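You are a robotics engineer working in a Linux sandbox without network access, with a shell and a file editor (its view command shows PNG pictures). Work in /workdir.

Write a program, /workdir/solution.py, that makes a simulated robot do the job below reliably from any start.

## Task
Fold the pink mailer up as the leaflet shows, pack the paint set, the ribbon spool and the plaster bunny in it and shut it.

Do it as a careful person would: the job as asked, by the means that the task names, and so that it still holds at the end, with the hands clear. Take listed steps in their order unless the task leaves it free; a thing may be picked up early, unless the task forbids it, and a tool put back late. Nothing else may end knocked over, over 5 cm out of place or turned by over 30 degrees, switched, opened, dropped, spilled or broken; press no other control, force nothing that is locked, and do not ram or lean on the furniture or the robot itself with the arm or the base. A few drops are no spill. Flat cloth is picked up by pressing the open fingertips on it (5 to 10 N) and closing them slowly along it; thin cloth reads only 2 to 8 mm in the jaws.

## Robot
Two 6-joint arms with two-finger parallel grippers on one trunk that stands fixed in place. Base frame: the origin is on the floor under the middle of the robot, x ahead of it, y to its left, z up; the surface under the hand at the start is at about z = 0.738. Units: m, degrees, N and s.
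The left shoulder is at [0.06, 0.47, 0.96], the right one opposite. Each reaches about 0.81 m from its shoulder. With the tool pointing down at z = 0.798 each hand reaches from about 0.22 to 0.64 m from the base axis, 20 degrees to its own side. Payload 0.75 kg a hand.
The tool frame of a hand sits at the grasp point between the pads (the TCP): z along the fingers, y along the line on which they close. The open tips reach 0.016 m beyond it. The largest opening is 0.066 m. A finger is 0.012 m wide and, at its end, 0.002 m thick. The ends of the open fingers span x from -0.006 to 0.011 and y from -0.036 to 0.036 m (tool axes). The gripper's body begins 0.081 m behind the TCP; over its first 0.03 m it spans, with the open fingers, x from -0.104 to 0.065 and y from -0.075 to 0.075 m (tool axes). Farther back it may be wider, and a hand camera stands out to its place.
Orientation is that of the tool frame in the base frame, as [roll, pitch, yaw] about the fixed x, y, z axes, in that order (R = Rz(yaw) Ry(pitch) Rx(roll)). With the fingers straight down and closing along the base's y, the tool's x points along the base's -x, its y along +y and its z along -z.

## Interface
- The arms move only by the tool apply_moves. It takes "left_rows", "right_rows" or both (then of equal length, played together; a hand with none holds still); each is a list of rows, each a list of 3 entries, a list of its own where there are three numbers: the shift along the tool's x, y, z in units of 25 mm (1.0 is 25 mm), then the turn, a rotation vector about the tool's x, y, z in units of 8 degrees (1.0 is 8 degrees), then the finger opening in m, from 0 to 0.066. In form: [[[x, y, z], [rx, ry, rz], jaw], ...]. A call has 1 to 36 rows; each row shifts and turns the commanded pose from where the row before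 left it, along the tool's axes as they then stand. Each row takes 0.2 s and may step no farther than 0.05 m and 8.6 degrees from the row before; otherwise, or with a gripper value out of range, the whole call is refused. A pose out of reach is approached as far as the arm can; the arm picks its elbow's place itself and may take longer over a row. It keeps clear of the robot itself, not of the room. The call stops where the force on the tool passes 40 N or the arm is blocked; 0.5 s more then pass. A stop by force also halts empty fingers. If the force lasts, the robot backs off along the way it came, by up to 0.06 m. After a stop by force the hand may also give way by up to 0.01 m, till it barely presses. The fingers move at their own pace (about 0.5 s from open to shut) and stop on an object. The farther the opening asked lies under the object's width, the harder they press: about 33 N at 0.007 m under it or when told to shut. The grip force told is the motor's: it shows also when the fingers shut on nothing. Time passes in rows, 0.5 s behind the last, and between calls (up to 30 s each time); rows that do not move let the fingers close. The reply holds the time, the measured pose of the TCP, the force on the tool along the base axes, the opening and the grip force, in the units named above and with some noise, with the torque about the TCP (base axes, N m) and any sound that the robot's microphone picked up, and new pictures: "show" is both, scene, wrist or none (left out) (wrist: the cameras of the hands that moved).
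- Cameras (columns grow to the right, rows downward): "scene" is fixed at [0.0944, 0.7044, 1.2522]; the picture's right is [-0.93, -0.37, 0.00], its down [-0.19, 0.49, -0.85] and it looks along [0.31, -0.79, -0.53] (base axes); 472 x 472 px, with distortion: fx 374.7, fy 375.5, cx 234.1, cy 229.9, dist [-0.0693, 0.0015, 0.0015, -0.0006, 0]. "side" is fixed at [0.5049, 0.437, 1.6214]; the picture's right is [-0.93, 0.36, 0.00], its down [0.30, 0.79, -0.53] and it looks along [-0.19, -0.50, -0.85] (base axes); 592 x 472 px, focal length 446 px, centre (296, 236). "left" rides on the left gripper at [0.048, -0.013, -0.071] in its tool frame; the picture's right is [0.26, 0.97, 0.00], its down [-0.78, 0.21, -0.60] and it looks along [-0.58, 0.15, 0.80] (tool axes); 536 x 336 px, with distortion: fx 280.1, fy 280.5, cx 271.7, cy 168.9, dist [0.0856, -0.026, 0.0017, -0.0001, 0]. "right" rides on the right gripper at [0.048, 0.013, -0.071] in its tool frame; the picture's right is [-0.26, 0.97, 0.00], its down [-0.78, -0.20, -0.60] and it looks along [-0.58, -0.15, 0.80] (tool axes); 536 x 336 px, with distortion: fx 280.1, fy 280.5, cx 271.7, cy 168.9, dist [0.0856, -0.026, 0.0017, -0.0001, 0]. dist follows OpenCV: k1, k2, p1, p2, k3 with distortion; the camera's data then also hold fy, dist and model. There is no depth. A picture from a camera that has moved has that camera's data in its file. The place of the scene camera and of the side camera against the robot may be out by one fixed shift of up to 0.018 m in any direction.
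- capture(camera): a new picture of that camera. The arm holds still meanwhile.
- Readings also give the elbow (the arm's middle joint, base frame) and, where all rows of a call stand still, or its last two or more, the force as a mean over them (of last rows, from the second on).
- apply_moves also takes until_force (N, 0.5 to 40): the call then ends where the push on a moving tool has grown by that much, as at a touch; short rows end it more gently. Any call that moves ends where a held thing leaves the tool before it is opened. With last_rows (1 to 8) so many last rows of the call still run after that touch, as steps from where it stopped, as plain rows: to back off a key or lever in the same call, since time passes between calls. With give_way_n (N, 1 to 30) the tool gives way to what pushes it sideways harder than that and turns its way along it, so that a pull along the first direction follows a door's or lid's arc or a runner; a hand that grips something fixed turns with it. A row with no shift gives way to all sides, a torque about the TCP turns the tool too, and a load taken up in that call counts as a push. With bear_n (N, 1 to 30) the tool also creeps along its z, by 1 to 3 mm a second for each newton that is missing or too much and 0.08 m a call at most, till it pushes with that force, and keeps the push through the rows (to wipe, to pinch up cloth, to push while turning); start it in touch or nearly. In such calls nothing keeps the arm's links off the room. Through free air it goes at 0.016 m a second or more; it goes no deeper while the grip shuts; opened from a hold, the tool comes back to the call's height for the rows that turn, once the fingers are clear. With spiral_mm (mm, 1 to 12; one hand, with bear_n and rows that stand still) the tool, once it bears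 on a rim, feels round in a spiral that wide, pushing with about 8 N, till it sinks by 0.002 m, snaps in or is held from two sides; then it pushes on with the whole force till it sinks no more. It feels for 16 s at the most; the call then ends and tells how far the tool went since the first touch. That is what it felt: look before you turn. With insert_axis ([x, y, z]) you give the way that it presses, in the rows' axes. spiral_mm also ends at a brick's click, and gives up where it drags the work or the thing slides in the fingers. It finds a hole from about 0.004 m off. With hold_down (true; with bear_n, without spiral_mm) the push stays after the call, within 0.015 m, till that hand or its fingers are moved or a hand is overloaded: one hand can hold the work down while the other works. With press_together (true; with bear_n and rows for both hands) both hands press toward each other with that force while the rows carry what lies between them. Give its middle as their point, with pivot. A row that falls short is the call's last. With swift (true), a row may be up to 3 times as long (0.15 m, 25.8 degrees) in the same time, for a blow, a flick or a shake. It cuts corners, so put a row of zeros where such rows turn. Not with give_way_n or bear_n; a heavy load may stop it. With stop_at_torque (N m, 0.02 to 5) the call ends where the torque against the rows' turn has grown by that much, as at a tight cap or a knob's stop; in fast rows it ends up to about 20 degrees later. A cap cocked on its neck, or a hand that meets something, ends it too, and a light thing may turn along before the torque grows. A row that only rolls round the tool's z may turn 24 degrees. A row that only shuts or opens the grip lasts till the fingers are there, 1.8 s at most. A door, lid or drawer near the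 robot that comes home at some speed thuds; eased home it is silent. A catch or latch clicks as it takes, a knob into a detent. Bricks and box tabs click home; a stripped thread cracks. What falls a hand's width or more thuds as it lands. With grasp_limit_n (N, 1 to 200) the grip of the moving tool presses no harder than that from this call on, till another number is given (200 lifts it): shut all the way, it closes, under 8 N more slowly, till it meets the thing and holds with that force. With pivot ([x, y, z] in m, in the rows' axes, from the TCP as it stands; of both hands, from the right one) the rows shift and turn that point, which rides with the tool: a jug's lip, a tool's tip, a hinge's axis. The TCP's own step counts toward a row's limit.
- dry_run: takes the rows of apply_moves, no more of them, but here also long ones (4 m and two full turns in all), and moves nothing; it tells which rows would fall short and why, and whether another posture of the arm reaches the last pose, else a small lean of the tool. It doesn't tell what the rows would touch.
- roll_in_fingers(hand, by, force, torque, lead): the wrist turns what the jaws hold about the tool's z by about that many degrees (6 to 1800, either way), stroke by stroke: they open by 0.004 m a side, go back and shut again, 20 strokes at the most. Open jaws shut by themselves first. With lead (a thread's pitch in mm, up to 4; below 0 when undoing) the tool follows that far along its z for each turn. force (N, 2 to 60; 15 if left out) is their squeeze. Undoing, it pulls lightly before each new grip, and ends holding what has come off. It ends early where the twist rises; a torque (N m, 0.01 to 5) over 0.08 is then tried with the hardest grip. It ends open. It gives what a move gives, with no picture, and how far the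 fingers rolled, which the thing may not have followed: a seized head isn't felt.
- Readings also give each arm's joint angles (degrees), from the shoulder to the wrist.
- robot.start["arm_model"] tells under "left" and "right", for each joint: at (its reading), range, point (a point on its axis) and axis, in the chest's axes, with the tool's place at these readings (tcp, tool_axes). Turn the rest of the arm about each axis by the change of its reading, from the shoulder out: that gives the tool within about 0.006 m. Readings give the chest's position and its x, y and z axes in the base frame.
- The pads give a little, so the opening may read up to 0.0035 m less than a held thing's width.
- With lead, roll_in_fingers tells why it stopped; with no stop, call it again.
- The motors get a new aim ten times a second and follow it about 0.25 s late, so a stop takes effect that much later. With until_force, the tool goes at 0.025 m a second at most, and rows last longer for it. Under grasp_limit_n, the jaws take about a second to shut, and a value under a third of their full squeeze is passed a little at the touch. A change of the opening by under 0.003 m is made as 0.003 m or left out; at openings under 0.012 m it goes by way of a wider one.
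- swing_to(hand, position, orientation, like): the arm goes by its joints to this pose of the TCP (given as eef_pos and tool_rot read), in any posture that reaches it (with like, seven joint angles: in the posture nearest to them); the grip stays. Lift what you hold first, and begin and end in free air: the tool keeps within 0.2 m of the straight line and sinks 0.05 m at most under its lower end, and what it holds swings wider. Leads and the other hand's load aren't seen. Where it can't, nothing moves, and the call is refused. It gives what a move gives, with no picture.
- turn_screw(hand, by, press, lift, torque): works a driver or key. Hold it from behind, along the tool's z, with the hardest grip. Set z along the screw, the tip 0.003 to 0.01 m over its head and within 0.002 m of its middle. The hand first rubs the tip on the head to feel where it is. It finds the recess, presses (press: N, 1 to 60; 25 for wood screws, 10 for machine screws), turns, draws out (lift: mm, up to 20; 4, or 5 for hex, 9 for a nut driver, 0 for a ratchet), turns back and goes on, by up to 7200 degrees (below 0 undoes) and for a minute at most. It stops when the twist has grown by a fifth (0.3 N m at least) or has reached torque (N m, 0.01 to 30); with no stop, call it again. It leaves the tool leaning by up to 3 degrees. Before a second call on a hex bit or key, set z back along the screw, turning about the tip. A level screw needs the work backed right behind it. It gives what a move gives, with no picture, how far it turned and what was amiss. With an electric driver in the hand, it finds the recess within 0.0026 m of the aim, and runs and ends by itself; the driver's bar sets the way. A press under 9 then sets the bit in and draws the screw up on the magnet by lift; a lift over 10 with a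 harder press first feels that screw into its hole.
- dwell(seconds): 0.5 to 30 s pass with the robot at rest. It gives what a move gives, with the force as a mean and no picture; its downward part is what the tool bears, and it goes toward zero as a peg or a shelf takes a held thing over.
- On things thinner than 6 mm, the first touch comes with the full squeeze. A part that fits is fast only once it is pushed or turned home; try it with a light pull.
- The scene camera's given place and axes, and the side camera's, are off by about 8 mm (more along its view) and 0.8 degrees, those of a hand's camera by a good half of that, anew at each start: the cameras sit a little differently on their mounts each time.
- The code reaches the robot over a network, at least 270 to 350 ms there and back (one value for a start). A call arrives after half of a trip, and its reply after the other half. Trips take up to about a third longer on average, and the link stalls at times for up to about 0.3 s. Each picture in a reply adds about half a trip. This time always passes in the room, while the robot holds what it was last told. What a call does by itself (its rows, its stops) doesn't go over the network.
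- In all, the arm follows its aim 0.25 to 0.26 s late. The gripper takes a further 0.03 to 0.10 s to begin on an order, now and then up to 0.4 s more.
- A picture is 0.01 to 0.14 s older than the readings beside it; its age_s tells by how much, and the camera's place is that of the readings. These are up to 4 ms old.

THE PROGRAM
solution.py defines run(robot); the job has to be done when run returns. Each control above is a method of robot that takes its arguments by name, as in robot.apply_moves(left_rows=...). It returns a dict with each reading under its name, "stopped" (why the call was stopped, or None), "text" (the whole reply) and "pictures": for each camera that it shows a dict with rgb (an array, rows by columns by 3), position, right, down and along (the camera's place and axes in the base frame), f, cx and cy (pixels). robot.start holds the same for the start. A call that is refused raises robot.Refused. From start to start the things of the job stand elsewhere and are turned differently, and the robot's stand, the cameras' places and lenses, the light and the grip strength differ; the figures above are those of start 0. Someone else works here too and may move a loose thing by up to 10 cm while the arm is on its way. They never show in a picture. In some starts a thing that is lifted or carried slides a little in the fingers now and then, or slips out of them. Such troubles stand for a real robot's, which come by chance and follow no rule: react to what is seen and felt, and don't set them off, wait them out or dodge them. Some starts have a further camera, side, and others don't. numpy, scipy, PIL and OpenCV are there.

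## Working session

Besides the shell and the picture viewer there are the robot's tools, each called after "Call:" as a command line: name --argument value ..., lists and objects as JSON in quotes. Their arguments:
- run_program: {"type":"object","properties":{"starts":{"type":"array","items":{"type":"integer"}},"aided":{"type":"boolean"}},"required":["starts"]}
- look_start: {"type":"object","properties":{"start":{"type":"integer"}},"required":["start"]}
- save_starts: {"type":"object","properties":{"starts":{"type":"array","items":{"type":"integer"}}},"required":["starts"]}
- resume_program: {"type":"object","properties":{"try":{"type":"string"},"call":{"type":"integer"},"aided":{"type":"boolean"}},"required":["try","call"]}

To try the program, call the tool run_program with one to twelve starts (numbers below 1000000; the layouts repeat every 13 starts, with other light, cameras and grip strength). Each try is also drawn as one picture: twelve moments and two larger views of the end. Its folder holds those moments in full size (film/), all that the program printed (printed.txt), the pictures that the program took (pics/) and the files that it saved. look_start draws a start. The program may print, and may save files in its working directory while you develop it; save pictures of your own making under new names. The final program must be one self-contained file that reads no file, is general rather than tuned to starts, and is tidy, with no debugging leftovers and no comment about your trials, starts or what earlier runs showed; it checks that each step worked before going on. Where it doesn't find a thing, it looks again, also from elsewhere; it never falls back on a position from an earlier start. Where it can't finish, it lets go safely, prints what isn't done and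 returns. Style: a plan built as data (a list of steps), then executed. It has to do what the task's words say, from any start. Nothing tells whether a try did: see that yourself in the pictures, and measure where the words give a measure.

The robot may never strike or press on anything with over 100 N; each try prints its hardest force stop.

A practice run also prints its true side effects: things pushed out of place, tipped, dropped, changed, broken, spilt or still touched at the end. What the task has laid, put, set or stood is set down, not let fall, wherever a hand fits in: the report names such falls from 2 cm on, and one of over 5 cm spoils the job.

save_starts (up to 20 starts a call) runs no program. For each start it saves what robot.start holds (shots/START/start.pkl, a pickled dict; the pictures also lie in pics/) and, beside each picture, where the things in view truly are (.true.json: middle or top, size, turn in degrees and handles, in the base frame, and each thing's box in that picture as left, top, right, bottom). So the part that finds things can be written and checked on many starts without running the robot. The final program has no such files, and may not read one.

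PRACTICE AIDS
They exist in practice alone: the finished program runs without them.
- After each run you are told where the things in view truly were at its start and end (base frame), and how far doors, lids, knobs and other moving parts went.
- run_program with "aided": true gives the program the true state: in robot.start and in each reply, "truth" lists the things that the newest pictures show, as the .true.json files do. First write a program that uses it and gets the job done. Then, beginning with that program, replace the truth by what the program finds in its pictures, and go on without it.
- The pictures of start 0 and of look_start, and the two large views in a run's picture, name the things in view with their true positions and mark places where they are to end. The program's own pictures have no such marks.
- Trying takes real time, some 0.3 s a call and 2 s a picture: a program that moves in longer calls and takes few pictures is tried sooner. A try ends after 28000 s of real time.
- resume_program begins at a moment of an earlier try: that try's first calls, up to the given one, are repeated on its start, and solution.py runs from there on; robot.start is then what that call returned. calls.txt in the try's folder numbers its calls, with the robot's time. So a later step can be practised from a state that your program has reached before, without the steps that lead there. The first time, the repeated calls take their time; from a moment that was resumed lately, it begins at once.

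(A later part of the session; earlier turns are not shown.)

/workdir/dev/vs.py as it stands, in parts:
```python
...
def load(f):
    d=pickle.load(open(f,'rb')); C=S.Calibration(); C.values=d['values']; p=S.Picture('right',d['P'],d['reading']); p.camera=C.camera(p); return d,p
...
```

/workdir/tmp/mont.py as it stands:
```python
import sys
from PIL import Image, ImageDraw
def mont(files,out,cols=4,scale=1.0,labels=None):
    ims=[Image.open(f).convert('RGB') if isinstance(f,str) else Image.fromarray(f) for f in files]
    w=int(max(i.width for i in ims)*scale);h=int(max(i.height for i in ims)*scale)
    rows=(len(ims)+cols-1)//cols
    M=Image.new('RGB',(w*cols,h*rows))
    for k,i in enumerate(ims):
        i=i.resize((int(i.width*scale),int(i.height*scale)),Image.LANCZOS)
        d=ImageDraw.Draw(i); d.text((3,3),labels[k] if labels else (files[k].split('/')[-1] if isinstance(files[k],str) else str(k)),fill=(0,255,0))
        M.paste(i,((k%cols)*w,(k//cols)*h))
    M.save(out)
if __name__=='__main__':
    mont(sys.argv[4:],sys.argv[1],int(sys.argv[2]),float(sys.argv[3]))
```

```bash
cd /workdir && sed -n 1000,1400p solution.py
```

```text
        if first is None or last is None:
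            return [end]
        count = 1 + int(max(np.abs(last - first).max() / 7, distance(start.pose, end.pose)[0] / 20))
        aims = start.toward(end, count)
        if np.abs(last - first).max() > 60:
            for aim, joints in zip(aims, np.linspace(first, last, count + 1)[1:]):
                swung = self.calibration.true_pose(hand, joints)
                aim.pose = shifted(swung, (aim.pose - swung)[2, 3] * Z)
        return aims

    def travel(self, hand, goal, jaw, obstacles):
        """Takes a hand to the goal by the shortest of a few ways round that keeps clear."""
        start, end = Aim(self.aim(hand), max(self.arms[hand].jaw, self.gap(hand))), Aim(goal, jaw)

        def exits(aim):
            tip = aim.pose
            places = [tip, *(shifted(tip, by * Z) for by in (30, 80, 160)), *(backed(tip, by) for by in (40, 110))]
            places += [shifted(place, (-30, 110 * SIDE[hand], 0)) for place in places[:4]]
            return [Aim(place, aim.jaw) for place in places]

        def length(corners):
            return np.linalg.norm(np.diff([aim.pose[:3, 3] for aim in corners], axis=0), axis=1).sum()

        def wanted(aim):
            return min(14, *(room - 2 + 0.1 * distance(aim.pose, near.pose)[0] for near, room in tight))

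        @lru_cache(None)
        def clear(first, last, slack):
            return all(self.room({hand: aim}, obstacles) > wanted(aim) - slack for aim in self.leg(hand, first, last)[::-1])

        tight = [(aim, self.room({hand: aim}, obstacles)) for aim in (start, end)]
        aside = [Aim(pose(TURNING_PLACE * (1, SIDE[hand], 1), aim.pose[:3, :3]), aim.jaw) for aim in (start, end)]
        ways = [(start, out, *detour, back, end) for out, detour, back in product(exits(start), ([], aside), exits(end))]
        for slack, way in product((0, 8), sorted(ways, key=length)):
            pairs = list(zip(way, way[1:]))
            if all(clear(*pair, slack) for pair in pairs[-1:] + pairs):
                leaving, *rest = (self.leg(hand, *pair) for pair in pairs)
                return self.move({hand: sum(rest, [Aim(aim.pose) for aim in leaving])}, speed=200)
        raise Trouble(f"the {hand} hand finds no clear way")

    def settle(self, hand, tolerance=1.5, tries=3):
        """Brings a hand that is in free air onto its aim."""
        arm = self.arms[hand]
        for attempt in range(tries + 1):
            joints = read_joints(self.reading, hand)
            arm.learn(joints)
            if distance(self.tip(hand), self.aim(hand))[0] <= tolerance or attempt == tries:
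                return
            off = np.abs(arm.aim - joints) > 0.12
            arm.sense[off] = np.sign(arm.aim - joints)[off]
            self.send({hand: [(arm.led(), arm.jaw)]}, rest=1)


# ---------------------------------------------------------------- calibrating

HOME = hand_pose((330, 300, 980), twist=120)
VIEWS = (((0, 200, 230), -90, 0, 90), ((70, 110, 150), 0, 10, 130), ((0, 130, 130), -130, 25, 60),
         ((10, 60, 130), -60, 15, 180), ((100, 160, 140), -150, 20, 20), ((-10, 170, 120), -10, 25, 150),
         ((40, 190, 150), 150, 12, 80))


def calibrate(rig):
    """Looks at the flat blank from many sides to learn where it, the cameras and the fingers truly are."""
    rig.calibration = calibration = Calibration()
    rig.move({hand: [Aim(mirrored(hand, HOME), OPEN)] for hand in HANDS}, speed=200)
    for hand in HANDS:
        rig.anchor(hand)
    fixed = [name for name in ("scene", "side") if name in rig.robot.start["pictures"]]
    pictures = [rig.look(name) for name in fixed]
    finds = [search_blank(picture, TABLE_ROUGHLY) for picture in pictures]
    blank = max(finds, key=lambda find: find[0])[1]
    calibration.values["blank"] = np.r_[blank[:3, 3], yaw_of(blank)]
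    calibration.matches += filter(None, [match_blank(picture, find[1], (7, 5, 3, 2)) for picture, find in zip(pictures, finds)])
    for hand in HANDS:
        pictures, matched = [], 0
        for view in VIEWS:
            tip = shifted(mirrored(hand, hand_pose(*view)), (320, blank[1, 3] / 2, TABLE_ROUGHLY))
            if rig.leeway(hand, tip) < 0:
                continue
            rig.move({hand: [Aim(tip)]}, speed=150, rest=1)
            rig.settle(hand, tries=0)
            pictures.append(rig.look(hand))
            match = match_blank(pictures[-1], calibration.blank if matched else search_blank(pictures[-1], TABLE_ROUGHLY)[1])
            if match:
                matched += 1
                calibration.matches.append(match)
                calibration.solve()
                calibration.matches += filter(None, [match_blank(rig.look(name), calibration.blank, (10, 7, 5, 3, 2))
                                                     for name in fixed if calibration.points_seen(name) < 250])
        rig.move({hand: [Aim(mirrored(hand, HOME))]}, speed=200)
        if matched < 5:
            raise Trouble(f"the {hand} camera does not find the flat mailer")
        calibration.fingers[hand] = FingerMatch(pictures)
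        calibration.values[hand] = calibration.fingers[hand].six
        calibration.solve()
    rig.fixed_cameras = [name for name in fixed if calibration.points_seen(name) > 150]
    if not (rig.fixed_cameras and calibration.credible()):
        raise Trouble("the pictures of the flat mailer do not agree")


# ---------------------------------------------------------------- working on the mailer

PARK = hand_pose((370, 280, 975), -90, 8, 90)
GLANCES = (hand_pose((250, 230, 990), -55, 4, 125), hand_pose((520, 270, 975), -125, 8, 55))
HOOK_LEAN, HOOK_JAW, HOOK_FORCE = 7, 54, 6
HOLDING_FORCE, TABLE_FRICTION = 20, 0.3


def toward(heading, rise=0):
    return np.array([cos(heading) * cos(rise), sin(heading) * cos(rise), sin(rise)])


def pad_pose(place, heading, lean, twist, gap):
    """A hand whose rear finger, seen along the heading, ends at this place."""
    tip = hand_pose(place, heading, lean, twist)
    return tip @ pose((0, np.sign(tip[:3, 1] @ toward(heading)) * gap / 2, 0))


def grasp(panel, place, bearing, camera, folds):
    """A hand that pinches a panel at that place of the flat blank, reaching in from that bearing,
    with its camera to the left (1) or the right (-1) of the bearing."""
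    across, along = toward(bearing + 90 * camera), -toward(bearing)
    flat = pose((*place, CARD / 2), np.column_stack([across, np.cross(along, across), along]))
    return panel_frames(folds)[panel] @ flat


def lowest(tip, gap):
    return carry(tip, list(product((-5, 5), (-gap / 2 - 1.5, gap / 2 + 1.5), [0])))[:, 2].min()


class Hand:
    """One hand, moved in the mailer's frame. The right hand sees that frame mirrored, so that
    v is positive on each hand's own side and one stroke serves for both."""

    def __init__(self, job, name):
        self.job, self.rig, self.name = job, job.rig, name
        self.flip = np.array([1, SIDE[name], 1])

    @property
    def other(self):
        return self.job.hands[OTHER[self.name]]

    @property
    def tip(self):
        return mirrored(self.name, inverse(self.job.frame) @ self.rig.tip(self.name))

    @property
    def aim(self):
        return mirrored(self.name, inverse(self.job.frame) @ self.rig.aim(self.name))

    @property
    def gap(self):
        return self.rig.gap(self.name)

    def in_room(self, aim):
        aim = aim if isinstance(aim, Aim) else Aim(aim)
        frame = self.job.frame
        return Aim(frame @ mirrored(self.name, aim.pose), aim.jaw, frame[:3, :3] @ (self.flip * aim.push))

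    def follow(self, *aims, speed=60, rest=0, **options):
        """Goes through the aims; if the other hand holds the card down, it bears against the pushes."""
        paths = {self.name: [self.in_room(aim) for aim in aims]}
        holder = self.other.name
        held = self.rig.arms[holder].push
        if held[2] < -10 and (any(aim.push[:2].any() for aim in paths[self.name]) or held[:2].any()):
            paths[holder] = [Aim(self.rig.aim(holder), push=np.r_[-0.6 * aim.push[:2], held[2]])
                             for aim in paths[self.name]]
        self.rig.move(paths, speed, rest, **options)

    def travel(self, goal, jaw=OPEN):
        self.rig.travel(self.name, self.in_room(goal).pose, jaw, self.job.obstacles())

    def approach(self, goal, jaw=OPEN):
        """Travels to a pose by the mailer, and follows the mailer if it is moved meanwhile."""
        for _ in range(3):
            self.travel(goal, jaw)
            if self.job.locate() < 5:
                return
        raise Trouble("the mailer does not stay where it is")

    def settle(self):
        self.rig.settle(self.name)

    def park(self):
        rig, place = self.rig, mirrored(self.name, PARK)
        if max(distance(rig.aim(self.name), place)) > 1:
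            rig.travel(self.name, place, OPEN, self.job.obstacles())
        if not rig.arms[self.name].exact:
            rig.anchor(self.name)

    def glances(self):
        """Pictures from behind and from ahead of the parking place."""
        pictures = []
        for place in GLANCES:
            self.rig.travel(self.name, mirrored(self.name, place), OPEN, self.job.obstacles())
            pictures.append(self.rig.look(self.name))
        self.park()
        return pictures

    def grip(self, jaw):
        self.follow(Aim(self.aim, jaw), rest=2)

    def pinch(self, what):
        self.grip(0)
        if not 1.0 < self.gap < 12:
            raise Trouble(f"the fingers missed {what}")

    def let_go(self, jaw=30, back=50):
        self.follow(self.tip)
        self.grip(jaw)
        self.follow(backed(self.aim, back), speed=100)

    def loosen(self):
        """Stops pushing and opens the fingers, wherever the hand is."""
        rig, tip = self.rig, self.rig.tip(self.name)
        rig.arms[self.name].load = None
        with suppress(Trouble, rig.robot.Refused):
            rig.move({self.name: [Aim(tip), Aim(tip, min(OPEN, self.gap + 14))]}, rest=2, grasp_limit_n=FULL_GRIP)

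    def draw_back(self):
        """Leaves the work by the first of a few short ways that the arm can go."""
        rig, tip = self.rig, self.rig.tip(self.name)
        if tip[2, 3] - self.job.table < 225:
            for away in (backed(shifted(tip, 5 * Z), 50), shifted(tip, 50 * Z), backed(tip, 20)):
                with suppress(Trouble, rig.robot.Refused):
                    return rig.move({self.name: [Aim(away)]}, 60)

    def hold_down(self, place, *stances):
        """Presses the card onto the table with the open fingertips, in the first stance that suits the arm."""
        def suits(tip):
            aim = self.in_room(Aim(tip, OPEN, -HOLDING_FORCE * Z))
            return min(7, self.rig.leeway(self.name, aim.pose), self.rig.room({self.name: aim}) - 5)

        tip = max((hand_pose((*place, 0), *stance) for stance in stances), key=suits)
        tip = shifted(tip, (CARD - lowest(tip, OPEN)) * Z)
        self.approach(shifted(tip, 18 * Z))
        self.follow(shifted(tip, 6 * Z), speed=40)
        self.settle()
        self.follow(tip, Aim(tip, push=-HOLDING_FORCE * Z), speed=20)
        if self.job.locate() > 15:
            raise Trouble("the mailer has moved from under the hand")

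    def let_up(self):
        self.follow(self.tip, shifted(self.tip, 15 * Z), speed=100)

    def crease(self, direction):
        """Presses on that way until the fingertips are at their aim, and gives the crease time to set."""
        push = self.job.frame[:3, :3].T @ self.rig.arms[self.name].push * self.flip
        for _ in range(4):
            short = (self.aim - self.tip)[:3, 3] @ direction
            push = push + np.clip(0.6 * short, 0, 3) * direction
            self.follow(Aim(self.aim, push=push), rest=6)
        if (self.aim - self.tip)[:3, 3] @ direction > 8:
            raise Trouble("the wall does not fold far enough")

    def slide_to(self, place):
        """Slides the mailer to that place (x, y, yaw) by what the fingers pinch."""
        job, goal = self.job, level_pose(*place[:2], self.job.table, place[2])
        down = -self.rig.arms[self.name].push[2]
        job.locate()
        for _ in range(3):
            if job.stands_at(place, 6):
                return
            held = self.tip
            aim = shifted(held, (self.aim - held)[2, 3] * Z)
            way = unit(((goal - job.frame) @ mirrored(self.name, held))[:3, 3])
            push = down * (TABLE_FRICTION * way - Z)
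            start, end = (frame @ mirrored(self.name, aim) for frame in (job.frame, goal))
            aims = [Aim(start, push=push), Aim(end, push=push), Aim(end, push=-down * Z)]
            self.rig.move({self.name: aims}, speed=25 if job.packed else 80)
            reached = self.rig.tip(self.name) @ inverse(mirrored(self.name, held))
            job.frame = level_pose(*reached[:2, 3], job.table, yaw_of(reached))
            job.locate()
        if not job.stands_at(place, 14):
            raise Trouble("the mailer does not slide into place")


@dataclass
class FlatPanel:
    """A panel that lies flat on a hand's side of the mailer, to be stood up by its outer edge."""
    hand: Hand
    u: float
    crease: float
    length: float

    def pad(self, angle, beyond=0.0, above=0.0, gap=HOOK_JAW, lean=HOOK_LEAN):
        """The hand with its outer fingertip at the edge of the panel when that is raised so far."""
        place = (self.u, self.crease + beyond, above) + self.length * toward(90, angle)
        return pad_pose(place, -90, lean, 180, gap)

    def hook(self):
        """Bears against the edge with one fingertip and lifts it by friction, so that it stays ajar."""
        def lifting(angles):
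            return [Aim(self.pad(angle), push=-HOOK_FORCE * toward(90, max(angle - 8, 0.75 * angle)))
                    for angle in angles]

        hand = self.hand
        hand.travel(self.pad(0, 3.5, 25, OPEN))
        hand.follow(self.pad(0, 3.5, 7, OPEN), speed=50)
        hand.settle()
        for _ in range(6):
            height = lowest(hand.tip, OPEN)
            if height < 0.5:
                break
            hand.follow(shifted(hand.aim, -max(0.7, 0.8 * height) * Z), speed=20)
        hand.follow(Aim(hand.aim, HOOK_JAW), rest=1)
        hand.follow(Aim(shifted(hand.aim, 2.5 * Y), push=-HOOK_FORCE * Y - 2 * Z))
        hand.follow(*lifting((0, 4)), speed=3)
        hand.follow(*lifting((8, 14, 20)), speed=10)
        hand.follow(*lifting((30, 40, 50)), speed=25, rest=5)
        hand.follow(self.pad(50), self.pad(50, 25), self.pad(22, 9, 13), self.pad(22, 9, -16))

    def sweep_up(self, start, under, force):
        """Swings the panel upright with its edge on the outer finger's pad, and pinches it from above."""
        def upright(depth):
            return hand_pose((self.u, self.crease, self.length - depth), twist=180)

        self.hand.follow(*[Aim(self.pad(angle, 0, -under, lean=lean), push=-push * toward(90, angle / 2))
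                           for angle, lean, push in np.linspace((start, HOOK_LEAN, force), (64, 0, 1), 5)],
                         Aim(upright(20), 14), upright(30), speed=40)
        self.hand.pinch("the raised panel")


# ---------------------------------------------------------------- folding

BACK_WALL_PLACE, FRONT_WALL_PLACE, EAR_PLACE = (318, 102, 24), (404, 36, -8), (368, 38, 0)
SIDE_WALL_PLACES = {"left": (396, -35, 0), "right": (396, 40, 0)}
OVERFOLD, WALL_GRIP = 148, 32
END = {"front": -1, "back": 1}


def ear_grasp(end, wall, ear, reach=24, slant=45):
    return grasp(f"left {end} ear", (92 * END[end], 90 + reach), 90 - slant * END[end], 1,
                 {f"{end} wall": wall, f"left {end} ear": ear})


def lid_grasp(wall, slope, place=(220, 40), bearing=45):
    return grasp("lid", place, bearing, 1, {"back wall": wall, "lid": slope - wall})


def lid_slope(job):
    return job.folds["back wall"] + job.folds["lid"]


def take_ear(job, end):
    ear = FlatPanel(job.left, 90 * END[end], 90, 55)
    ear.hook()
    ear.sweep_up(22, 17, 1)
    job.expect({f"left {end} ear": 87})


def hold_floor_front(hand):
    hand.hold_down((-52, 33), (-67, 40, -67))


def lift_back_wall(job):
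    """Lifts the back wall, and the lid with it, by its ear."""
    left, right = job.left, job.right
    if job.folds["back wall"] > 30:
        return
    right.hold_down((88, 70), (-80, 40, 100), (-50, 40, 60), (-50, 15, 150))
    take_ear(job, "back")
    right.let_up()
    right.park()
    left.slide_to(BACK_WALL_PLACE)
    hold_floor_front(right)
    left.grip(14)
    left.follow(ear_grasp("back", 0, 90))
    left.pinch("the ear")
    job.expect({"back wall": 52, "left back ear": 0})
    left.follow(*[ear_grasp("back", wall, ear) for wall, ear in
                  ((20, 80), (40, 60), (60, 35), (80, 0), (95, -30), (105, -45))], rest=10)
    left.follow(*[ear_grasp("back", wall, ear) for wall, ear in ((85, -25), (70, -10))])
    left.grip(50)
    left.follow(backed(left.aim, 50))
    right.let_up()


def crease_back_wall(job):
    """Folds the back wall far over by the lid, so that it springs back to upright."""
    left, right = job.left, job.right
    bring(job, BACK_WALL_PLACE, 20)
    hold_floor_front(right)
    start = job.folds["back wall"], lid_slope(job)
    left.travel(lid_grasp(*start, (200, 165), 60))
    left.follow(lid_grasp(*start, (200, 120), 60), lid_grasp(*start, (220, 100)), lid_grasp(*start))
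    left.pinch("the lid")
    job.expect({"back wall": 80, "lid": -54, "left back ear": -12, "right back ear": -24})
    for wall, slope, force in ((70, 52, 4), (90, 50, 5), (120, 50, 6), (OVERFOLD, 52, 9)):
        left.follow(Aim(lid_grasp(wall, slope), push=force * toward(0, wall + 90)), speed=40)
    left.crease(toward(0, OVERFOLD + 90))
    left.follow(*[lid_grasp(wall, slope) for wall, slope in ((130, 44), (110, 37), (88, 32))])
    left.grip(40)
    left.follow(lid_grasp(82, 27, (220, 115)), lid_grasp(82, 27, (192, 115), 95), lid_grasp(82, 27, (188, 160), 95))
    right.let_up()


def raise_front_wall(job):
    """Folds the front wall far over by its ear, so that it springs back to upright."""
    left, right = job.left, job.right
    bring(job, FRONT_WALL_PLACE)
```

```bash
cd /workdir && sed -n 1400,1780p solution.py
```

```text
    bring(job, FRONT_WALL_PLACE)
    flat = job.folds["front wall"] < 30
    start = (0, 90) if flat else (job.folds["front wall"], job.folds["left front ear"])
    if flat:
        right.hold_down((-88, 60), (-90, 30, 90))
        take_ear(job, "front")
        right.let_up()
    right.hold_down((30, 40), (0, 0, 0))
    if flat:
        left.grip(14)
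    else:
        left.travel(backed(ear_grasp("front", *start), 50), 40)
    left.follow(ear_grasp("front", *start))
    left.pinch("the ear")
    job.expect({"front wall": 88, "left front ear": -12, "right front ear": -15})
    for wall, ear in ((20, 80), (40, 60), (60, 35), (80, 5), (100, -25), (125, -45), (OVERFOLD, -50)):
        if wall > start[0]:
            left.follow(Aim(ear_grasp("front", wall, ear), push=6 * (wall > 130) * toward(180, wall + 90)))
    left.crease(toward(180, OVERFOLD + 90))
    left.follow(*[ear_grasp("front", wall, ear) for wall, ear in ((130, -40), (110, -30), (90, -25))])
    left.grip(40)
    left.follow(backed(left.aim, 50))
    left.park()
    right.let_up()


def hold_front_wall(hand, place, force=8, v=42):
    """Pinches the front wall, slides the mailer to that place and presses it down there."""
    tip = grasp("front wall", (-103, v), 150, 1, {"front wall": 88})
    hand.approach(backed(tip, 45), 30)
    hand.follow(tip)
    hand.pinch("the front wall")
    hand.follow(Aim(tip, push=-4 * Z))
    hand.slide_to(place)
    hand.follow(Aim(hand.aim, push=-force * Z))


def bring(job, place, tolerance=8):
    """Slides the mailer to that place, by its front wall or, until that stands, by a wing of the lid."""
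    if job.stands_at(place, tolerance):
        return
    if job.folds["front wall"] > 70:
        hand = job.right if job.frame[1, 3] + place[1] < 140 else job.left
        hold_front_wall(hand, place, 4)
    else:
        hand, tip = job.left, lid_grasp(job.folds["back wall"], lid_slope(job), (192, 115), 95)
        hand.approach(backed(tip, 45), 44)
        hand.follow(tip)
        hand.pinch("the lid's wing")
        hand.follow(shifted(tip, 4 * Z))
        hand.slide_to(place)
    hand.let_go(36, 45)
    hand.park()
    job.locate()


def ear_top_grasp(end, wall, ear, slant=80):
    return grasp(f"left {end} ear", (103 * END[end], 120), 90 - slant * END[end], 1,
                 {f"{end} wall": wall, f"left {end} ear": ear})


def fold_ear(job, side, end):
    """Swings an ear in from above and folds it far over, so that it stays along the floor's edge."""
    hand, name = job.hands[side], f"{side} {end} ear"
    hold_front_wall(hand.other, EAR_PLACE, v=51)
    wall, ear = job.folds[f"{end} wall"], max(job.folds[name], -15)
    hand.travel(backed(ear_top_grasp(end, wall, ear, 32), 45), 38)
    hand.follow(ear_top_grasp(end, wall, ear, 32), Aim(ear_top_grasp(end, wall, 15, 38), 24),
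                ear_top_grasp(end, wall, 45, 60), Aim(ear_top_grasp(end, 86, 65), 14))
    hand.pinch("the ear")
    hand.follow(*[ear_top_grasp(end, 88, ear) for ear in np.linspace(75, 153, 6)], rest=20)
    hand.follow(*[ear_top_grasp(end, 88, ear) for ear in (135, 115, 95)])
    job.expect({name: 87})
    hand.let_go()
    hand.park()
    hand.other.let_go()


def side_folds(outer, roll):
    return {"left outer wall": outer, "left wall top": roll / 2, "left inner wall": roll / 2}


def straddle(outer, inner):
    """The hand whose two fingertips are at these places (v, w) across the side wall."""
    span = np.subtract(inner, outer)
    lean = np.degrees(np.arctan2(span[1], -span[0]))
    return Aim(hand_pose((WALL_GRIP, *(outer + span / 2)), -90, lean, 180), min(OPEN, np.linalg.norm(span)))


def raise_side_wall(job, side):
    """Tips the mailer to get a finger under the side wall's edge, and breaks the wall's creases in."""
    hand = job.hands[side]

    def inner_grasp(outer, roll):
        return grasp("left inner wall", (0, 206), 90, 1, side_folds(outer, roll))

    if job.folds[f"{side} outer wall"] > 18:
        return
    hold_front_wall(hand.other, SIDE_WALL_PLACES[side])
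    wall, held = FlatPanel(hand, 0, 165, 72.2), hand.other.aim
    hand.travel(wall.pad(0, 8, 25, OPEN))
    hand.follow(wall.pad(0, 8, 4, OPEN))
    hand.settle()
    hand.other.follow(turn_about((59, 0, 0), 12 * Y) @ held)
    hand.follow(Aim(wall.pad(0, -3, 4), HOOK_JAW), Aim(wall.pad(0, -3, 4), push=-2 * Y), speed=20)
    hand.other.follow(held, Aim(held, push=-8 * Z))
    job.expect({f"{side} outer wall": 33, f"{side} wall top": 8, f"{side} inner wall": 38})
    wall.sweep_up(12, 11, 5)
    hand.follow(inner_grasp(0, 90), inner_grasp(2, 110), rest=10)
    hand.follow(*[inner_grasp(*angles) for angles in ((25, 82), (45, 58), (68, 34))], rest=10)
    hand.follow(inner_grasp(50, 42), inner_grasp(36, 48))
    hand.let_go()
    hand.other.let_go()


def roll_side_wall(job, side):
    """Stands the outer wall up with one finger while the other rolls the inner wall over the ears."""
    hand, heard = job.hands[side], job.rig.clicks
    hold_front_wall(hand.other, SIDE_WALL_PLACES[side])
    start = straddle((215, 44), (183, 76))
    hand.travel(start.pose, start.jaw)
    job.expect({f"{side} outer wall": 89, f"{side} wall top": 60, f"{side} inner wall": 120})
    hand.follow(straddle((167, 44), (135, 76)), straddle((136, 54), (104, 86)), straddle((113, 54), (81, 86)))
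    hand.follow(*[straddle((96, min(54, w)), (v, w)) for v, w in ((60, 80), (56, 65), (58, 52), (66, 42), (76, 38), (83, 38))],
                speed=20)
    squeeze_wall(hand)
    hand.other.let_go()
    lock_tabs(hand, heard)
    job.expect({f"{side} outer wall": 90})
    job.expect({"front wall": 89, "back wall": 89}, SURE)
    job.expect({f"{side} {part}": 90 for part in ("wall top", "inner wall", "front ear", "back ear")}, SURE)


def squeeze_wall(hand):
    """Squeezes the rolled wall, for as long as it yields, until its three layers lie flat on each other."""
    pinch, gaps = hand_pose((WALL_GRIP, 89.5, hand.tip[2, 3]), twist=180), []
    while len(gaps) < 12 or gaps[-1] < gaps[-12] - 0.5:
        hand.follow(Aim(pinch, 0, -6 * Z), rest=15, grasp_limit_n=FULL_GRIP)
        gaps.append(hand.gap)
        if hand.gap < 4:
            raise Trouble("the wall has slipped out of the fingers")
        if hand.gap < 9.3:
            return
    raise Trouble("the wall does not close up")


def lock_tabs(hand, heard):
    """Eases the grip on the wall while the back of a finger of the other hand presses on its top,
    until its tabs click home."""
    rig, other = hand.rig, hand.other
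    top = hand_pose((-27, -13.5 - hand.tip[1, 3], 80), -29, 64, 80)
    other.travel(shifted(top, (-6, 0, 14)), 12)
    other.follow(shifted(top, 8 * Z))
    other.settle()
    for force in (25, 27, 29, 30):
        other.follow(top, Aim(top, push=force * (0.06 * Y - Z)), speed=20, rest=5)
        for limit in (10, 6, 4, 3, 2, 1):
            if rig.clicks == heard:
                hand.follow(Aim(hand.aim, 0, -6 * Z), rest=10, grasp_limit_n=limit)
        if rig.clicks > heard:
            break
        other.follow(top)
        squeeze_wall(hand)
    hand.follow(Aim(hand.tip, 20), rest=15, grasp_limit_n=FULL_GRIP)
    other.follow(other.tip, shifted(other.tip, (-4, 0, 8)), backed(shifted(other.tip, 8 * Z), 40))
    other.park()
    hand.let_go(36, 55)
    if rig.clicks == heard:
        raise Trouble("the wall's tabs have not clicked home")


# ---------------------------------------------------------------- the lid

LID_PLACE, SHUTTING_PLACE = (356, 15, 0), (370, 58, 12)


def lid_folds(slope, flap=0):
    return {"back wall": 89, "lid": slope - 89, "tuck flap": flap}


def flap_grasp(slope, flap):
    return grasp("tuck flap", (281, 60), 80, -1, lid_folds(slope, flap))


def fold_flap(job):
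    """Pinches the tuck flap from the side and folds it far over."""
    hold_front_wall(job.right, LID_PLACE, 16)
    hand, slope, flap = job.left, lid_slope(job), job.folds["tuck flap"]
    hand.travel(backed(flap_grasp(slope, flap), 40), 50)
    hand.follow(flap_grasp(slope, flap))
    hand.pinch("the tuck flap")
    job.expect({"tuck flap": 78, "lid": job.folds["lid"]})
    hand.follow(*[flap_grasp(slope, flap) for flap in np.linspace(flap, 135, 10)], rest=20)
    hand.follow(*[flap_grasp(slope, flap) for flap in (120, 100, 82)])
    hand.let_go(back=40)
    job.right.let_go()


def fork(slope, wing, radius, slack, force=0, tilt=20):
    """The hand with its upper fingertip against the outside of the wing and its lower finger under the lid."""
    jaw = max(12, radius * sin(wing - tilt) + slack)
    place = (196, 81.5, CARD / 2) + radius * toward(90, wing)
    return Aim(panel_frames(lid_folds(slope))["lid"] @ pad_pose(place, -90, 90 - tilt, 180, -jaw), jaw, -force * Y)


def fold_wing(job, side):
    """Pinches a wing to fold it up, then squeezes it far over, so that it stays square to the lid."""
    hand, name = job.hands[side], f"{side} lid wing"

    def wing_grasp(wing):
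        return grasp("left lid wing", (196, 122), 79, 1, {**lid_folds(slope), "left lid wing": wing})

    bring(job, LID_PLACE, 14)
    hand.other.hold_down((27, 0), (0, 28, 0))
    slope, wing = lid_slope(job), job.folds[name] + 15
    hand.travel(backed(wing_grasp(wing), 40), 56)
    hand.follow(wing_grasp(wing))
    hand.pinch("the lid's wing")
    job.expect({name: 55})
    hand.follow(*map(wing_grasp, np.linspace(wing, 100, 5)), rest=10)
    hand.follow(*map(wing_grasp, (80, 55)))
    hand.let_go(back=35)
    start = fork(slope, 25, 85, 12)
    hand.travel(start.pose, start.jaw)
    hand.follow(*[fork(slope, wing, 44, 12, force) for wing, force in ((40, 0), (60, 1.5), (85, 2.4), (110, 2.2), (130, 1.8))],
                speed=40)
    hand.follow(fork(slope, 149, 44, 2, 1.2), speed=30, rest=20)
    job.expect({name: 86, "lid": job.folds["lid"]})
    hand.follow(fork(slope, 125, 44, 12), fork(slope, 95, 44, 12), fork(slope, 50, 60, 25))
    hand.other.let_up()


def corner_straddle(slope, flap, on_lid=32, on_flap=32, slant=45, v=25):
    """The hand with one fingertip on the lid and the other on the tuck flap, so far from their crease."""
    frames = panel_frames(lid_folds(slope, flap))
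    rear = carry(frames["lid"], (242.4 - on_lid, v, 0))
    front = carry(frames["tuck flap"], (242.4 + on_flap, v, 0))
    across = unit(rear - front)
    along = cos(slant) * np.cross(Y, across) - sin(slant) * Y
    return Aim(pose((rear + front) / 2, np.column_stack([np.cross(across, along), across, along])),
               min(OPEN, np.linalg.norm(front - rear)))


def raise_lid(job):
    """Swings the lid past upright by a wing."""
    def wing_grasp(slope):
        return grasp("left lid wing", (192, 116), 50, 1, {**lid_folds(slope), "left lid wing": 88})

    bring(job, SHUTTING_PLACE, 14)
    hand, start = job.left, lid_slope(job)
    hand.approach(backed(wing_grasp(start), 45), 30)
    hand.follow(wing_grasp(start))
    hand.pinch("the lid's wing")
    job.expect({"lid": 8})
    hand.follow(*[Aim(wing_grasp(slope), push=-2.5 * Z) for slope in np.linspace(start, 118, 7)], rest=15)
    hand.follow(wing_grasp(106))
    hand.let_go(back=40)


def lid_press(slope, jaw, lean=0, slant=25, force=2):
    """The hand with its rear fingertip on the lid."""
    place = carry(panel_frames(lid_folds(slope))["lid"], (210, 25, 0))
    axes = turn(-lean * Y) @ turn(-slant * X) @ hand_pose(place, twist=90)[:3, :3]
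    return Aim(pose(place, axes) @ pose((0, -jaw / 2, 0)), jaw, -force * Z)


def tuck_flap(job):
    """Brings the lid down with its flap bent in past the front wall."""
    hand, ajar = job.left, lid_slope(job)
    start = corner_straddle(ajar, job.folds["tuck flap"], slant=40)
    hand.approach(backed(start.pose, 45), OPEN)
    hand.follow(start.pose)
    job.expect({"lid": 30, "tuck flap": 80})
    for slope, flap, slant, force in ((ajar, 85, 40, 2), (110, 105, 38, 4), (120, 117, 36, 3), (130, 123, 34, 2),
                                      (140, 123, 32, 2), (150, 122, 30, 2), (160, 116, 30, 2)):
        hand.follow(replace(corner_straddle(max(ajar, slope), flap, slant=slant), push=-force * Z), speed=30)
    hand.follow(lid_press(160, 38, 15, 30), lid_press(160, 60), speed=30)


def shut_lid(job):
    """Tucks the flap in, unless it is in already, and presses the lid home."""
    hand = job.left
    if lid_slope(job) < 108:
        bring(job, SHUTTING_PLACE, 14)
    if lid_slope(job) < 150:
        tuck_flap(job)
    else:
        hand.approach(shifted(lid_press(160, 60).pose, 30 * Z), 60)
    job.expect({"lid": 91, "tuck flap": 88})
    hand.follow(*[lid_press(slope, 60) for slope in (165, 170, 175, 180)], speed=20)
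    hand.follow(lid_press(180, 60, force=10), rest=8)
    hand.follow(hand.tip)
    hand.follow(shifted(hand.tip, 10 * Z), speed=20)
    hand.follow(shifted(hand.tip, 60 * Z))


# ---------------------------------------------------------------- packing

PACKER, PACKING_PLACE = "right", (338, 20, 21)
LEANS = (0, 8, -8, 16, -16, 22, -22, 27, -27, 33, -33, 40, -40, 46, -46)
LOOKOUTS = ((380, -400), (560, -380), (580, -130), (400, -150), (330, 60))
HANDY_PLACE = (430, -220)
BARE, FAINT, PLAIN, GOOD, CERTAIN = -0.15, 0.1, 0.28, 0.5, 0.62


def beyond(job, places, *corners):
    """How far places lie outside the ground that the flat mailer, the tray and these corners span."""
    blank = carry(job.rig.calibration.blank, np.insert(OUTLINE, 2, 0, axis=1))[:, :2]
    sides = ConvexHull([*blank, *job.tray, *corners]).equations
    return (places @ sides[:, :2].T + sides[:, 2]).max(1)


def overreach(job, tip):
    """How far the hand reaches out of the part of the room that is known to have no wall in it."""
    shoulders = [SHOULDER[hand][:2] for hand in HANDS]
    return max(0, beyond(job, carry(tip, BODY_CORNERS)[:, :2], *shoulders).max() - 85)


def look_at(job, target, away):
    """A picture of the target from as steeply above it as the packing hand can safely get."""
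    rig, obstacles = job.rig, job.obstacles()
    twists = yaw_of(rig.aim(PACKER)) + 60 * job.attempt + np.array([0, 40, -40, 80, -80, 130, -130, 180])
    views = [(abs(lean - 24), view_pose(PACKER, target, away, lean, twist))
             for lean, twist in product((20, 36, 4, 50, -12, -28), twists)]
    for _, tip in sorted(views, key=lambda view: view[0] + overreach(job, view[1]) / 3):
        if ease(job, tip, OPEN, obstacles) > 20:
            rig.travel(PACKER, tip, OPEN, obstacles)
            return rig.look(PACKER)
    raise Trouble("the hand's camera cannot be brought over that place")


def ease(job, tip, jaw, obstacles):
    """The room that the packing hand has at a pose; none if the arm would be at full stretch."""
    joints = job.rig.calibration.joints_for(PACKER, tip)
    if leeway(joints) < 1 or joints[2] < 28:
        return -np.inf
    above_tray = carry(tip, BODY_CORNERS)[:, 2].min() - job.table - TRAY_RIM
    return min(job.rig.room({PACKER: Aim(tip, jaw)}, obstacles), above_tray)


def apart(first, second):
    return np.linalg.norm((first - second)[:2, 3])


def matches(job, sighting, thing, places, least=PLAIN):
    """Poses about these places in which the pictures show the thing and none of the others, the best first."""
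    others = [where for other, where in job.loose.items() if other is not thing]
    others += [job.frame @ where for where in job.packed.values()]
    finds = []
    for place in places:
        where = sighting.fit(thing, place, job.floor(place), 14)
        if np.linalg.norm(where[:2, 3] - place) < 45 and all(apart(where, other) > 25 for other in others):
            finds.append((sighting.backing(thing, where), where))
            if finds[-1][0] > CERTAIN:
                break
    return [where for backing, where in sorted(finds, key=lambda find: -find[0]) if backing > least]


def spot(job, sighting, thing, where, least=PLAIN):
    """Notes where a close picture shows the thing: about that pose or, if that place is bare,
    some way off. Tells whether the picture shows it."""
    places = [where[:2, 3]]
    if sighting.backing(thing, where) < BARE:
        places += [place for place in sighting.likely_places(thing) if np.linalg.norm(place - where[:2, 3]) < 120]
    finds = matches(job, sighting, thing, places, least)
    if finds:
        job.loose[thing] = finds[0]
    return bool(finds)


def follow_others(job, sighting, thing):
    """Notes the new place of any other thing that the picture shows to have moved."""
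    for other, where in list(job.loose.items()):
        if other is not thing and sighting.backing(other, where) < PLAIN:
            spot(job, sighting, other, where, GOOD)


def find_things(job):
    """Looks over the tray and the table from one place after another, and closely at what may be a missing thing."""
    def missing():
        return [thing for thing in THINGS if thing not in job.loose and thing not in job.packed]
```

```bash
cd /workdir && sed -n 1780,2140p solution.py
```

```text
        return [thing for thing in THINGS if thing not in job.loose and thing not in job.packed]

    pictures = [job.rig.look(name) for name in job.rig.fixed_cameras]
    for number, place in enumerate((*job.tray, *LOOKOUTS)):
        with suppress(Trouble):
            pictures.append(look_at(job, (*place, job.table), 330))
        if number < 2:
            continue
        sighting = job.sight(*pictures)
        for thing in missing():
            for where in matches(job, sighting, thing, sighting.likely_places(thing, 5)):
                with suppress(Trouble):
                    if spot(job, job.sight(look_at(job, where[:3, 3], 250)), thing, where):
                        break
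        if not missing():
            return
    raise Trouble(f"the {missing()[0].name} is not to be seen")


def examine(job, thing):
    """Takes a close look at the thing; if it is not about where it was, it is sought anew."""
    for _ in range(2):
        if thing not in job.loose:
            find_things(job)
        sighting = job.sight(look_at(job, job.loose[thing][:3, 3], 200))
        follow_others(job, sighting, thing)
        if spot(job, sighting, thing, job.loose.pop(thing)):
            return
    raise Trouble(f"the {thing.name} is not where it seemed to be")


@dataclass
class Transfer:
    """The hand's poses for taking a thing of that width, with the fingers that far open, and for setting it down."""
    take: np.ndarray
    put: np.ndarray
    width: float
    jaw: float

    @property
    def above(self):
        return shifted(self.take, 55 * Z)

    @property
    def lookout(self):
        return self.take @ pose((12, 0, -72))


def plan_transfer(job, thing, goal, slack):
    """The roomiest way to take a thing across its narrow side, give or take the slack, and to set it
    down at the goal with that side along the goal's y; None if the arm cannot do that."""
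    def pads(place, lean, twist):
        return hand_pose(place + height * Z, twist, lean, twist) @ pose(8 * Z)

    @lru_cache(None)
    def setting(lean, flip):
        put = goal @ pads(np.zeros(3), lean, flip)
        return put, min(ease(job, shifted(put, lift * Z), narrowest + 6, obstacles) for lift in (0, 45, 95))

    where, obstacles = job.loose[thing], job.obstacles(but=thing)
    points = carry(where, thing.points)
    foot, height = np.r_[where[:2, 3], points[:, 2].min()], min(14, 0.62 * np.ptp(points[:, 2]))
    spans = {twist: (points - foot) @ toward(twist + 90) for twist in yaw_of(where) + np.arange(0, 360, 15)}
    narrowest, best = min(map(np.ptp, spans.values())), (-np.inf, None)
    for spare, (twist, span), lean, flip in product((26, 16), spans.items(), LEANS, (0, 180)):
        (put, put_room), width = setting(lean, flip), np.ptp(span)
        score = 2 * min(put_room, 4) - 0.2 * abs(lean) + 0.08 * lean - 2 * width + 0.6 * spare
        if width > min(narrowest + slack, OPEN - 10) or put_room < -5 or score + 10 < best[0]:
            continue
        middle = foot + toward(twist + 90) * (span.max() + span.min()) / 2
        plan = Transfer(pads(middle, lean, twist), put, width, min(OPEN, width + spare))
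        room = min(ease(job, tip, plan.jaw, obstacles) for tip in (plan.take, plan.above, plan.lookout))
        if room > 2:
            first, last = (job.rig.calibration.joints_for(PACKER, tip) for tip in (plan.take, put))
            score += min(room, 10) - 0.02 * np.abs(last - first).max() - 0.2 * overreach(job, plan.lookout)
            best = max(best, (score, plan), key=lambda pair: pair[0])
    return best[1]


def lower(rig, goal):
    """Steers down to the goal in short steps until something bears the hand; tells how far above it that is."""
    lags = []
    while (off := (rig.tip(PACKER) - goal)[:3, 3])[2] > 1:
        usual = np.median(lags[3:][-6:]) if len(lags) > 3 else 4
        step = (*np.clip(-0.4 * off[:2], -1, 1), -np.clip(off[2], 2, 7))
        rig.move({PACKER: [Aim(shifted(rig.aim(PACKER), step))]}, speed=40)
        lags.append((rig.tip(PACKER) - rig.aim(PACKER))[2, 3])
        if lags[-1] > usual + 5:
            rig.move({PACKER: [Aim(rig.tip(PACKER))]})
            return (rig.aim(PACKER) - goal)[2, 3]
    return off[2]


def take(job, thing, plan):
    """Picks the thing up, making sure on the way down that it still lies as it did."""
    rig, where = job.rig, job.loose[thing]
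    rig.travel(PACKER, plan.lookout, plan.jaw, job.obstacles())
    sighting = job.sight(rig.look(PACKER))
    follow_others(job, sighting, thing)
    backing = sighting.backing(thing, where)
    spot(job, sighting, thing, where, max(FAINT, backing + 0.2))
    if backing < BARE or apart(job.loose[thing], where) > 9:
        raise Trouble(f"the {thing.name} is no longer where it was")
    if ease(job, plan.take, plan.jaw, job.obstacles(but=thing)) < -2:
        raise Trouble(f"something has come too near the {thing.name}")
    rig.move({PACKER: [Aim(plan.above)]}, speed=50)
    if lower(rig, plan.take) > 5:
        raise Trouble(f"the fingers met something on their way down to the {thing.name}")
    rig.move({PACKER: [Aim(rig.aim(PACKER), 0)]}, rest=6, grasp_limit_n=GENTLE_GRIP)
    if abs(rig.gap(PACKER) - plan.width) > 12:
        raise Trouble(f"the fingers missed the {thing.name}")
    rig.arms[PACKER].load = Solid([carry(inverse(plan.take) @ where, part) for part in thing.parts])
    del job.loose[thing]
    rig.move({PACKER: [Aim(shifted(plan.take, 25 * Z))]}, speed=50)


def put(job, tip, lift):
    """Sets down what the hand carries, from that far above the pose."""
    rig = job.rig
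    rig.travel(PACKER, shifted(tip, lift * Z), 0, job.obstacles())
    if rig.gap(PACKER) < 10:
        raise Trouble("the thing has slipped out of the fingers")
    if lower(rig, shifted(tip, -2 * Z)) > 16:
        rig.move({PACKER: [Aim(shifted(tip, lift * Z))]}, speed=50)
        raise Trouble("something is in the way of setting it down")
    tip = rig.aim(PACKER)
    rig.arms[PACKER].load = None
    rig.move({PACKER: [Aim(tip, rig.gap(PACKER) + 8)]}, rest=3, grasp_limit_n=FULL_GRIP)
    rig.move({PACKER: [Aim(shifted(tip, 85 * Z))]}, speed=50)


def transfer(job, thing, plan, lift):
    """Carries the thing as planned, or else back; tells where it has been set down."""
    where = job.loose[thing]
    take(job, thing, plan)
    try:
        put(job, plan.put, lift)
    except Trouble:
        if job.rig.arms[PACKER].load and job.rig.gap(PACKER) > 10:
            put(job, plan.take, 25)
        raise
    return plan.put @ inverse(plan.take) @ where


def free_places(job, thing):
    """Clear places on the tray and on the table between it and where the flat mailer lay, the handiest first."""
    grid = WORK_AREA[::10, ::10].reshape(-1, 2)
    bare = (beyond(job, grid) < -15) & (cdist(grid, job.tray).min(1) > 100)
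    places = np.vstack([job.tray, grid[bare]])
    clear = cdist(places, np.vstack([job.obstacles(but=thing), job.loose[thing][:3, 3]])[:, :2]).min(1) > 55
    return sorted(places[clear], key=lambda place: np.linalg.norm(place - HANDY_PLACE))


def set_aside(job, thing):
    """Sets a thing down at a clear place, turned so that it is easy to take; tells whether there was a way."""
    for place in free_places(job, thing)[:6]:
        bearing = np.degrees(np.arctan2(*(place - SHOULDER[PACKER][:2])[::-1]))
        plan = plan_transfer(job, thing, level_pose(*place, job.floor(place), bearing), 24)
        if plan:
            job.loose[thing] = transfer(job, thing, plan, 25)
            return True
    return False


def count_in(job, thing):
    """Counts a thing as packed if it lies in the mailer, clear of where the lid's flap and wings go."""
    where = inverse(job.frame) @ job.loose[thing]
    u, v, _ = carry(where, thing.points).T
    if -53 < u.min() and u.max() < 63 and np.abs(v).max() < 83:
        job.packed[thing] = where
        del job.loose[thing]
    return thing in job.packed


def stow(job, thing):
    """Puts a thing in its berth. If the hand cannot take it as needed, a close neighbour or the thing
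    itself is set aside first."""
    for _ in range(4):
        examine(job, thing)
        if count_in(job, thing):
            return
        plan = plan_transfer(job, thing, job.frame @ level_pose(*thing.berth[:2], CARD, thing.berth[2]), 1)
        if plan:
            job.packed[thing] = inverse(job.frame) @ transfer(job, thing, plan, 95)
            return
        close = [other for other in job.loose if other is not thing and apart(job.loose[other], job.loose[thing]) < 66]
        if not any(set_aside(job, other) for other in (*close, thing)):
            break
    raise Trouble(f"the hand cannot get at the {thing.name}")


def check_contents(job):
    """Looks into the mailer; what is not seen to lie well there no longer counts as packed."""
    sighting = job.sight(look_at(job, job.frame[:3, 3], 290))
    for thing in list(job.packed):
        if not (spot(job, sighting, thing, job.frame @ job.packed.pop(thing)) and count_in(job, thing)):
            raise Trouble(f"the {thing.name} does not lie well in the mailer")


def pack(job, last):
    """Puts that thing in, and before it any earlier one that has not stayed in its place."""
    bring(job, PACKING_PLACE, 14)
    for thing in THINGS[:THINGS.index(last) + 1]:
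        if thing not in job.packed:
            stow(job, thing)
    check_contents(job)


# ---------------------------------------------------------------- the job

SURE, SETTLED, NEW, UNKNOWN = 1.0, 4.0, 8.0, 35.0
TRIES = 7


class Job:
    """What is known of the work: where the mailer and the things are and how far each crease is folded."""

    def __init__(self, robot):
        self.rig = Rig(robot)
        self.hands = {name: Hand(self, name) for name in HANDS}
        self.left, self.right = self.hands.values()
        self.frame, self.attempt = None, 0
        self.folds, self.doubts = dict.fromkeys(CREASES, 0.0), dict.fromkeys(CREASES, SURE)
        self.handled = set()
        self.loose, self.packed, self.tray = {}, {}, []

    @property
    def table(self):
        return self.frame[2, 3]

    def floor(self, place):
        """The height of what a thing lies on at that place: the mailer, the tray or the table."""
        if np.all(np.abs(carry(inverse(self.frame), np.r_[place, 0])[:2]) < (59, 85)):
            return self.table + CARD
        return self.table + TRAY_FLOOR * (not self.tray or cdist([place], self.tray).min() < 55)

    def card(self):
        return carry(self.frame, card_points(self.folds))

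    def obstacles(self, but=None):
        return np.vstack([self.card()] + [carry(where, thing.points) for thing, where in self.loose.items() if thing is not but])

    def sight(self, *pictures):
        return Sighting(pictures, self.frame, self.folds)

    def stands_at(self, place, tolerance):
        shift, spin = distance(self.frame, level_pose(*place[:2], self.table, place[2]))
        return max(shift, 2.2 * spin) < tolerance

    def expect(self, folds, doubt=NEW):
        """Notes the angles at which these creases should come to rest."""
        self.folds.update(folds)
        self.doubts.update(dict.fromkeys(folds, doubt))
        self.handled.update(folds)

    def locate(self, *glances):
        """Finds the mailer and its folds in new pictures; tells how far it is from where it was thought to be."""
        pictures = [*glances, *map(self.rig.look, (*self.rig.fixed_cameras, *HANDS))]
        finds = []
        for reach, x, y in ((12, 0, 0), (50, 0, 0), (40, 70, 0), (40, -70, 0), (40, 0, 70), (40, 0, -70)):
            finds.append(track(pictures, shifted(self.frame, (x, y, 0)), self.folds, reach, self.doubts))
            if finds[-1][1] > 0.7:
                break
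        shape, confirmed = max(finds, key=lambda find: find[1])
        if confirmed < 0.5:
            raise Trouble("the mailer does not look as it should")
        for name, doubt in self.doubts.items():
            if doubt > SURE:
                self.folds[name], self.doubts[name] = shape.folds[name], SETTLED
        shift, spin = distance(self.frame, shape.frame)
        self.frame = shape.frame
        return max(shift, 2.2 * spin)

    def stand_back(self):
        for hand in self.hands.values():
            hand.park()
        self.locate()

    def recover(self):
        """Frees both hands, whatever they were at, and looks at the mailer afresh from several sides."""
        for action, hand in product((Hand.loosen, Hand.draw_back, Hand.park), self.hands.values()):
            action(hand)
        self.doubts.update(dict.fromkeys(self.handled, UNKNOWN))
        self.locate(*self.left.glances(), *self.right.glances())


def survey(job):
    calibrate(job.rig)
    job.frame = job.rig.calibration.blank


def find_tray(job):
    """Finds the things; their first places mark the tray that they lie on."""
    find_things(job)
    job.tray = [where[:2, 3] for where in job.loose.values()]


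@dataclass
class Step:
    """One step of the job, and the range in which it has to leave each of some creases."""
    what: str
    action: callable
    args: tuple = ()
    result: dict = field(default_factory=dict)

    def check(self, job):
        for name, (low, high) in self.result.items():
            if not low <= job.folds[name] <= high:
                raise Trouble(f"the {name} is folded by {job.folds[name]:.0f} degrees")


PLAN = [
    Step("find the flat mailer", survey),
    Step("find the things", find_tray),
    Step("lift the back wall", lift_back_wall, (), {"back wall": (30, 100)}),
    Step("stand the back wall up", crease_back_wall, (), {"back wall": (68, 100)}),
    Step("stand the front wall up", raise_front_wall, (), {"front wall": (76, 102)}),
    *(Step(f"fold the {side} {end} ear in", fold_ear, (side, end), {f"{side} {end} ear": (70, 110)})
      for side, end in product(HANDS, ("back", "front"))),
    Step("raise the right wall", raise_side_wall, ("right",), {"right outer wall": (18, 100)}),
    Step("roll the right wall in and lock it", roll_side_wall, ("right",), {"right outer wall": (82, 98)}),
    Step("raise the left wall", raise_side_wall, ("left",), {"left outer wall": (18, 100)}),
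    Step("roll the left wall in and lock it", roll_side_wall, ("left",), {"left outer wall": (82, 98)}),
    Step("fold the tuck flap", fold_flap, (), {"tuck flap": (66, 100)}),
    *(Step(f"fold the lid's {side} wing", fold_wing, (side,), {f"{side} lid wing": (79, 100)}) for side in HANDS),
    *(Step(f"pack the {thing.name}", pack, (thing,)) for thing in THINGS),
    Step("raise the lid", raise_lid, (), {"lid": (-6, 30)}),
    Step("shut the lid", shut_lid, (), {"lid": (84, 115)})]


def perform(job, step):
    """Does a step and checks it, trying again if it goes wrong; tells whether it got done."""
    job.handled.clear()
    for job.attempt in range(TRIES):
        try:
            if job.attempt and job.frame is not None:
                job.recover()
            step.action(job, *step.args)
            job.stand_back()
            step.check(job)
            return True
        except (Trouble, job.rig.robot.Refused) as trouble:
            print(f"Trying to {step.what}: {trouble}.")
    return False


def run(robot):
    job = Job(robot)
    for number, step in enumerate(PLAN):
        if not perform(job, step):
            with suppress(Trouble, robot.Refused):
                if job.frame is not None:
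                    job.recover()
            print("Not done: " + "; ".join(left.what for left in PLAN[number:]) + ".")
            return
    print("The mailer is folded, packed and shut.")
```

```bash
cd /workdir && cat > tmp/inbox.py <<'EOF'
import glob, json, os, sys, numpy as np
sys.path.insert(0,'tmp')
from mont import mont
files=[];labels=[]
for d in sorted(glob.glob('runs/071_*')):
    js=sorted(glob.glob(d+'/pics/*_right.json'), key=lambda f:int(os.path.basename(f).split('_')[0]))
    best=None
    for f in js:
        c=json.load(open(f))
        p=np.array(c['position']);a=np.array(c['along'])
        if a[2]>-0.3: continue
        t=p+a*((0.74-p[2])/a[2])
        if np.linalg.norm(t[:2]-(0.338,0.02))<0.075 and p[2]<1.08: best=f
    files.append(best.replace('.json','.png'));labels.append(d.split('_')[-1]+' '+os.path.basename(best))
mont(files,'tmp/inbox071.png',3,1.0,labels)
print(labels)
EOF
python3 tmp/inbox.py; cat runs/071_start40/printed.txt; ls runs/071_start40/film
```

```text
['start40 923_right.json', 'start41 903_right.json', 'start42 872_right.json', 'start43 868_right.json', 'start44 898_right.json', 'start46 873_right.json', 'start47 882_right.json', 'start48 861_right.json', 'start49 880_right.json', 'start50 890_right.json', 'start51 889_right.json', 'start58 927_right.json']
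Trying to pack the paint set: stopped in row 3 (right hand): the held thing left the tool; the commanded pose is now the measured one.
The mailer is folded, packed and shut.
00_0s.png
01_268s.png
02_586s.png
03_872s.png
04_1019s.png
05_1178s.png
06_1335s.png
07_1416s.png
08_1583s.png
09_1760s.png
10_1799s.png
11_1866s.png
```

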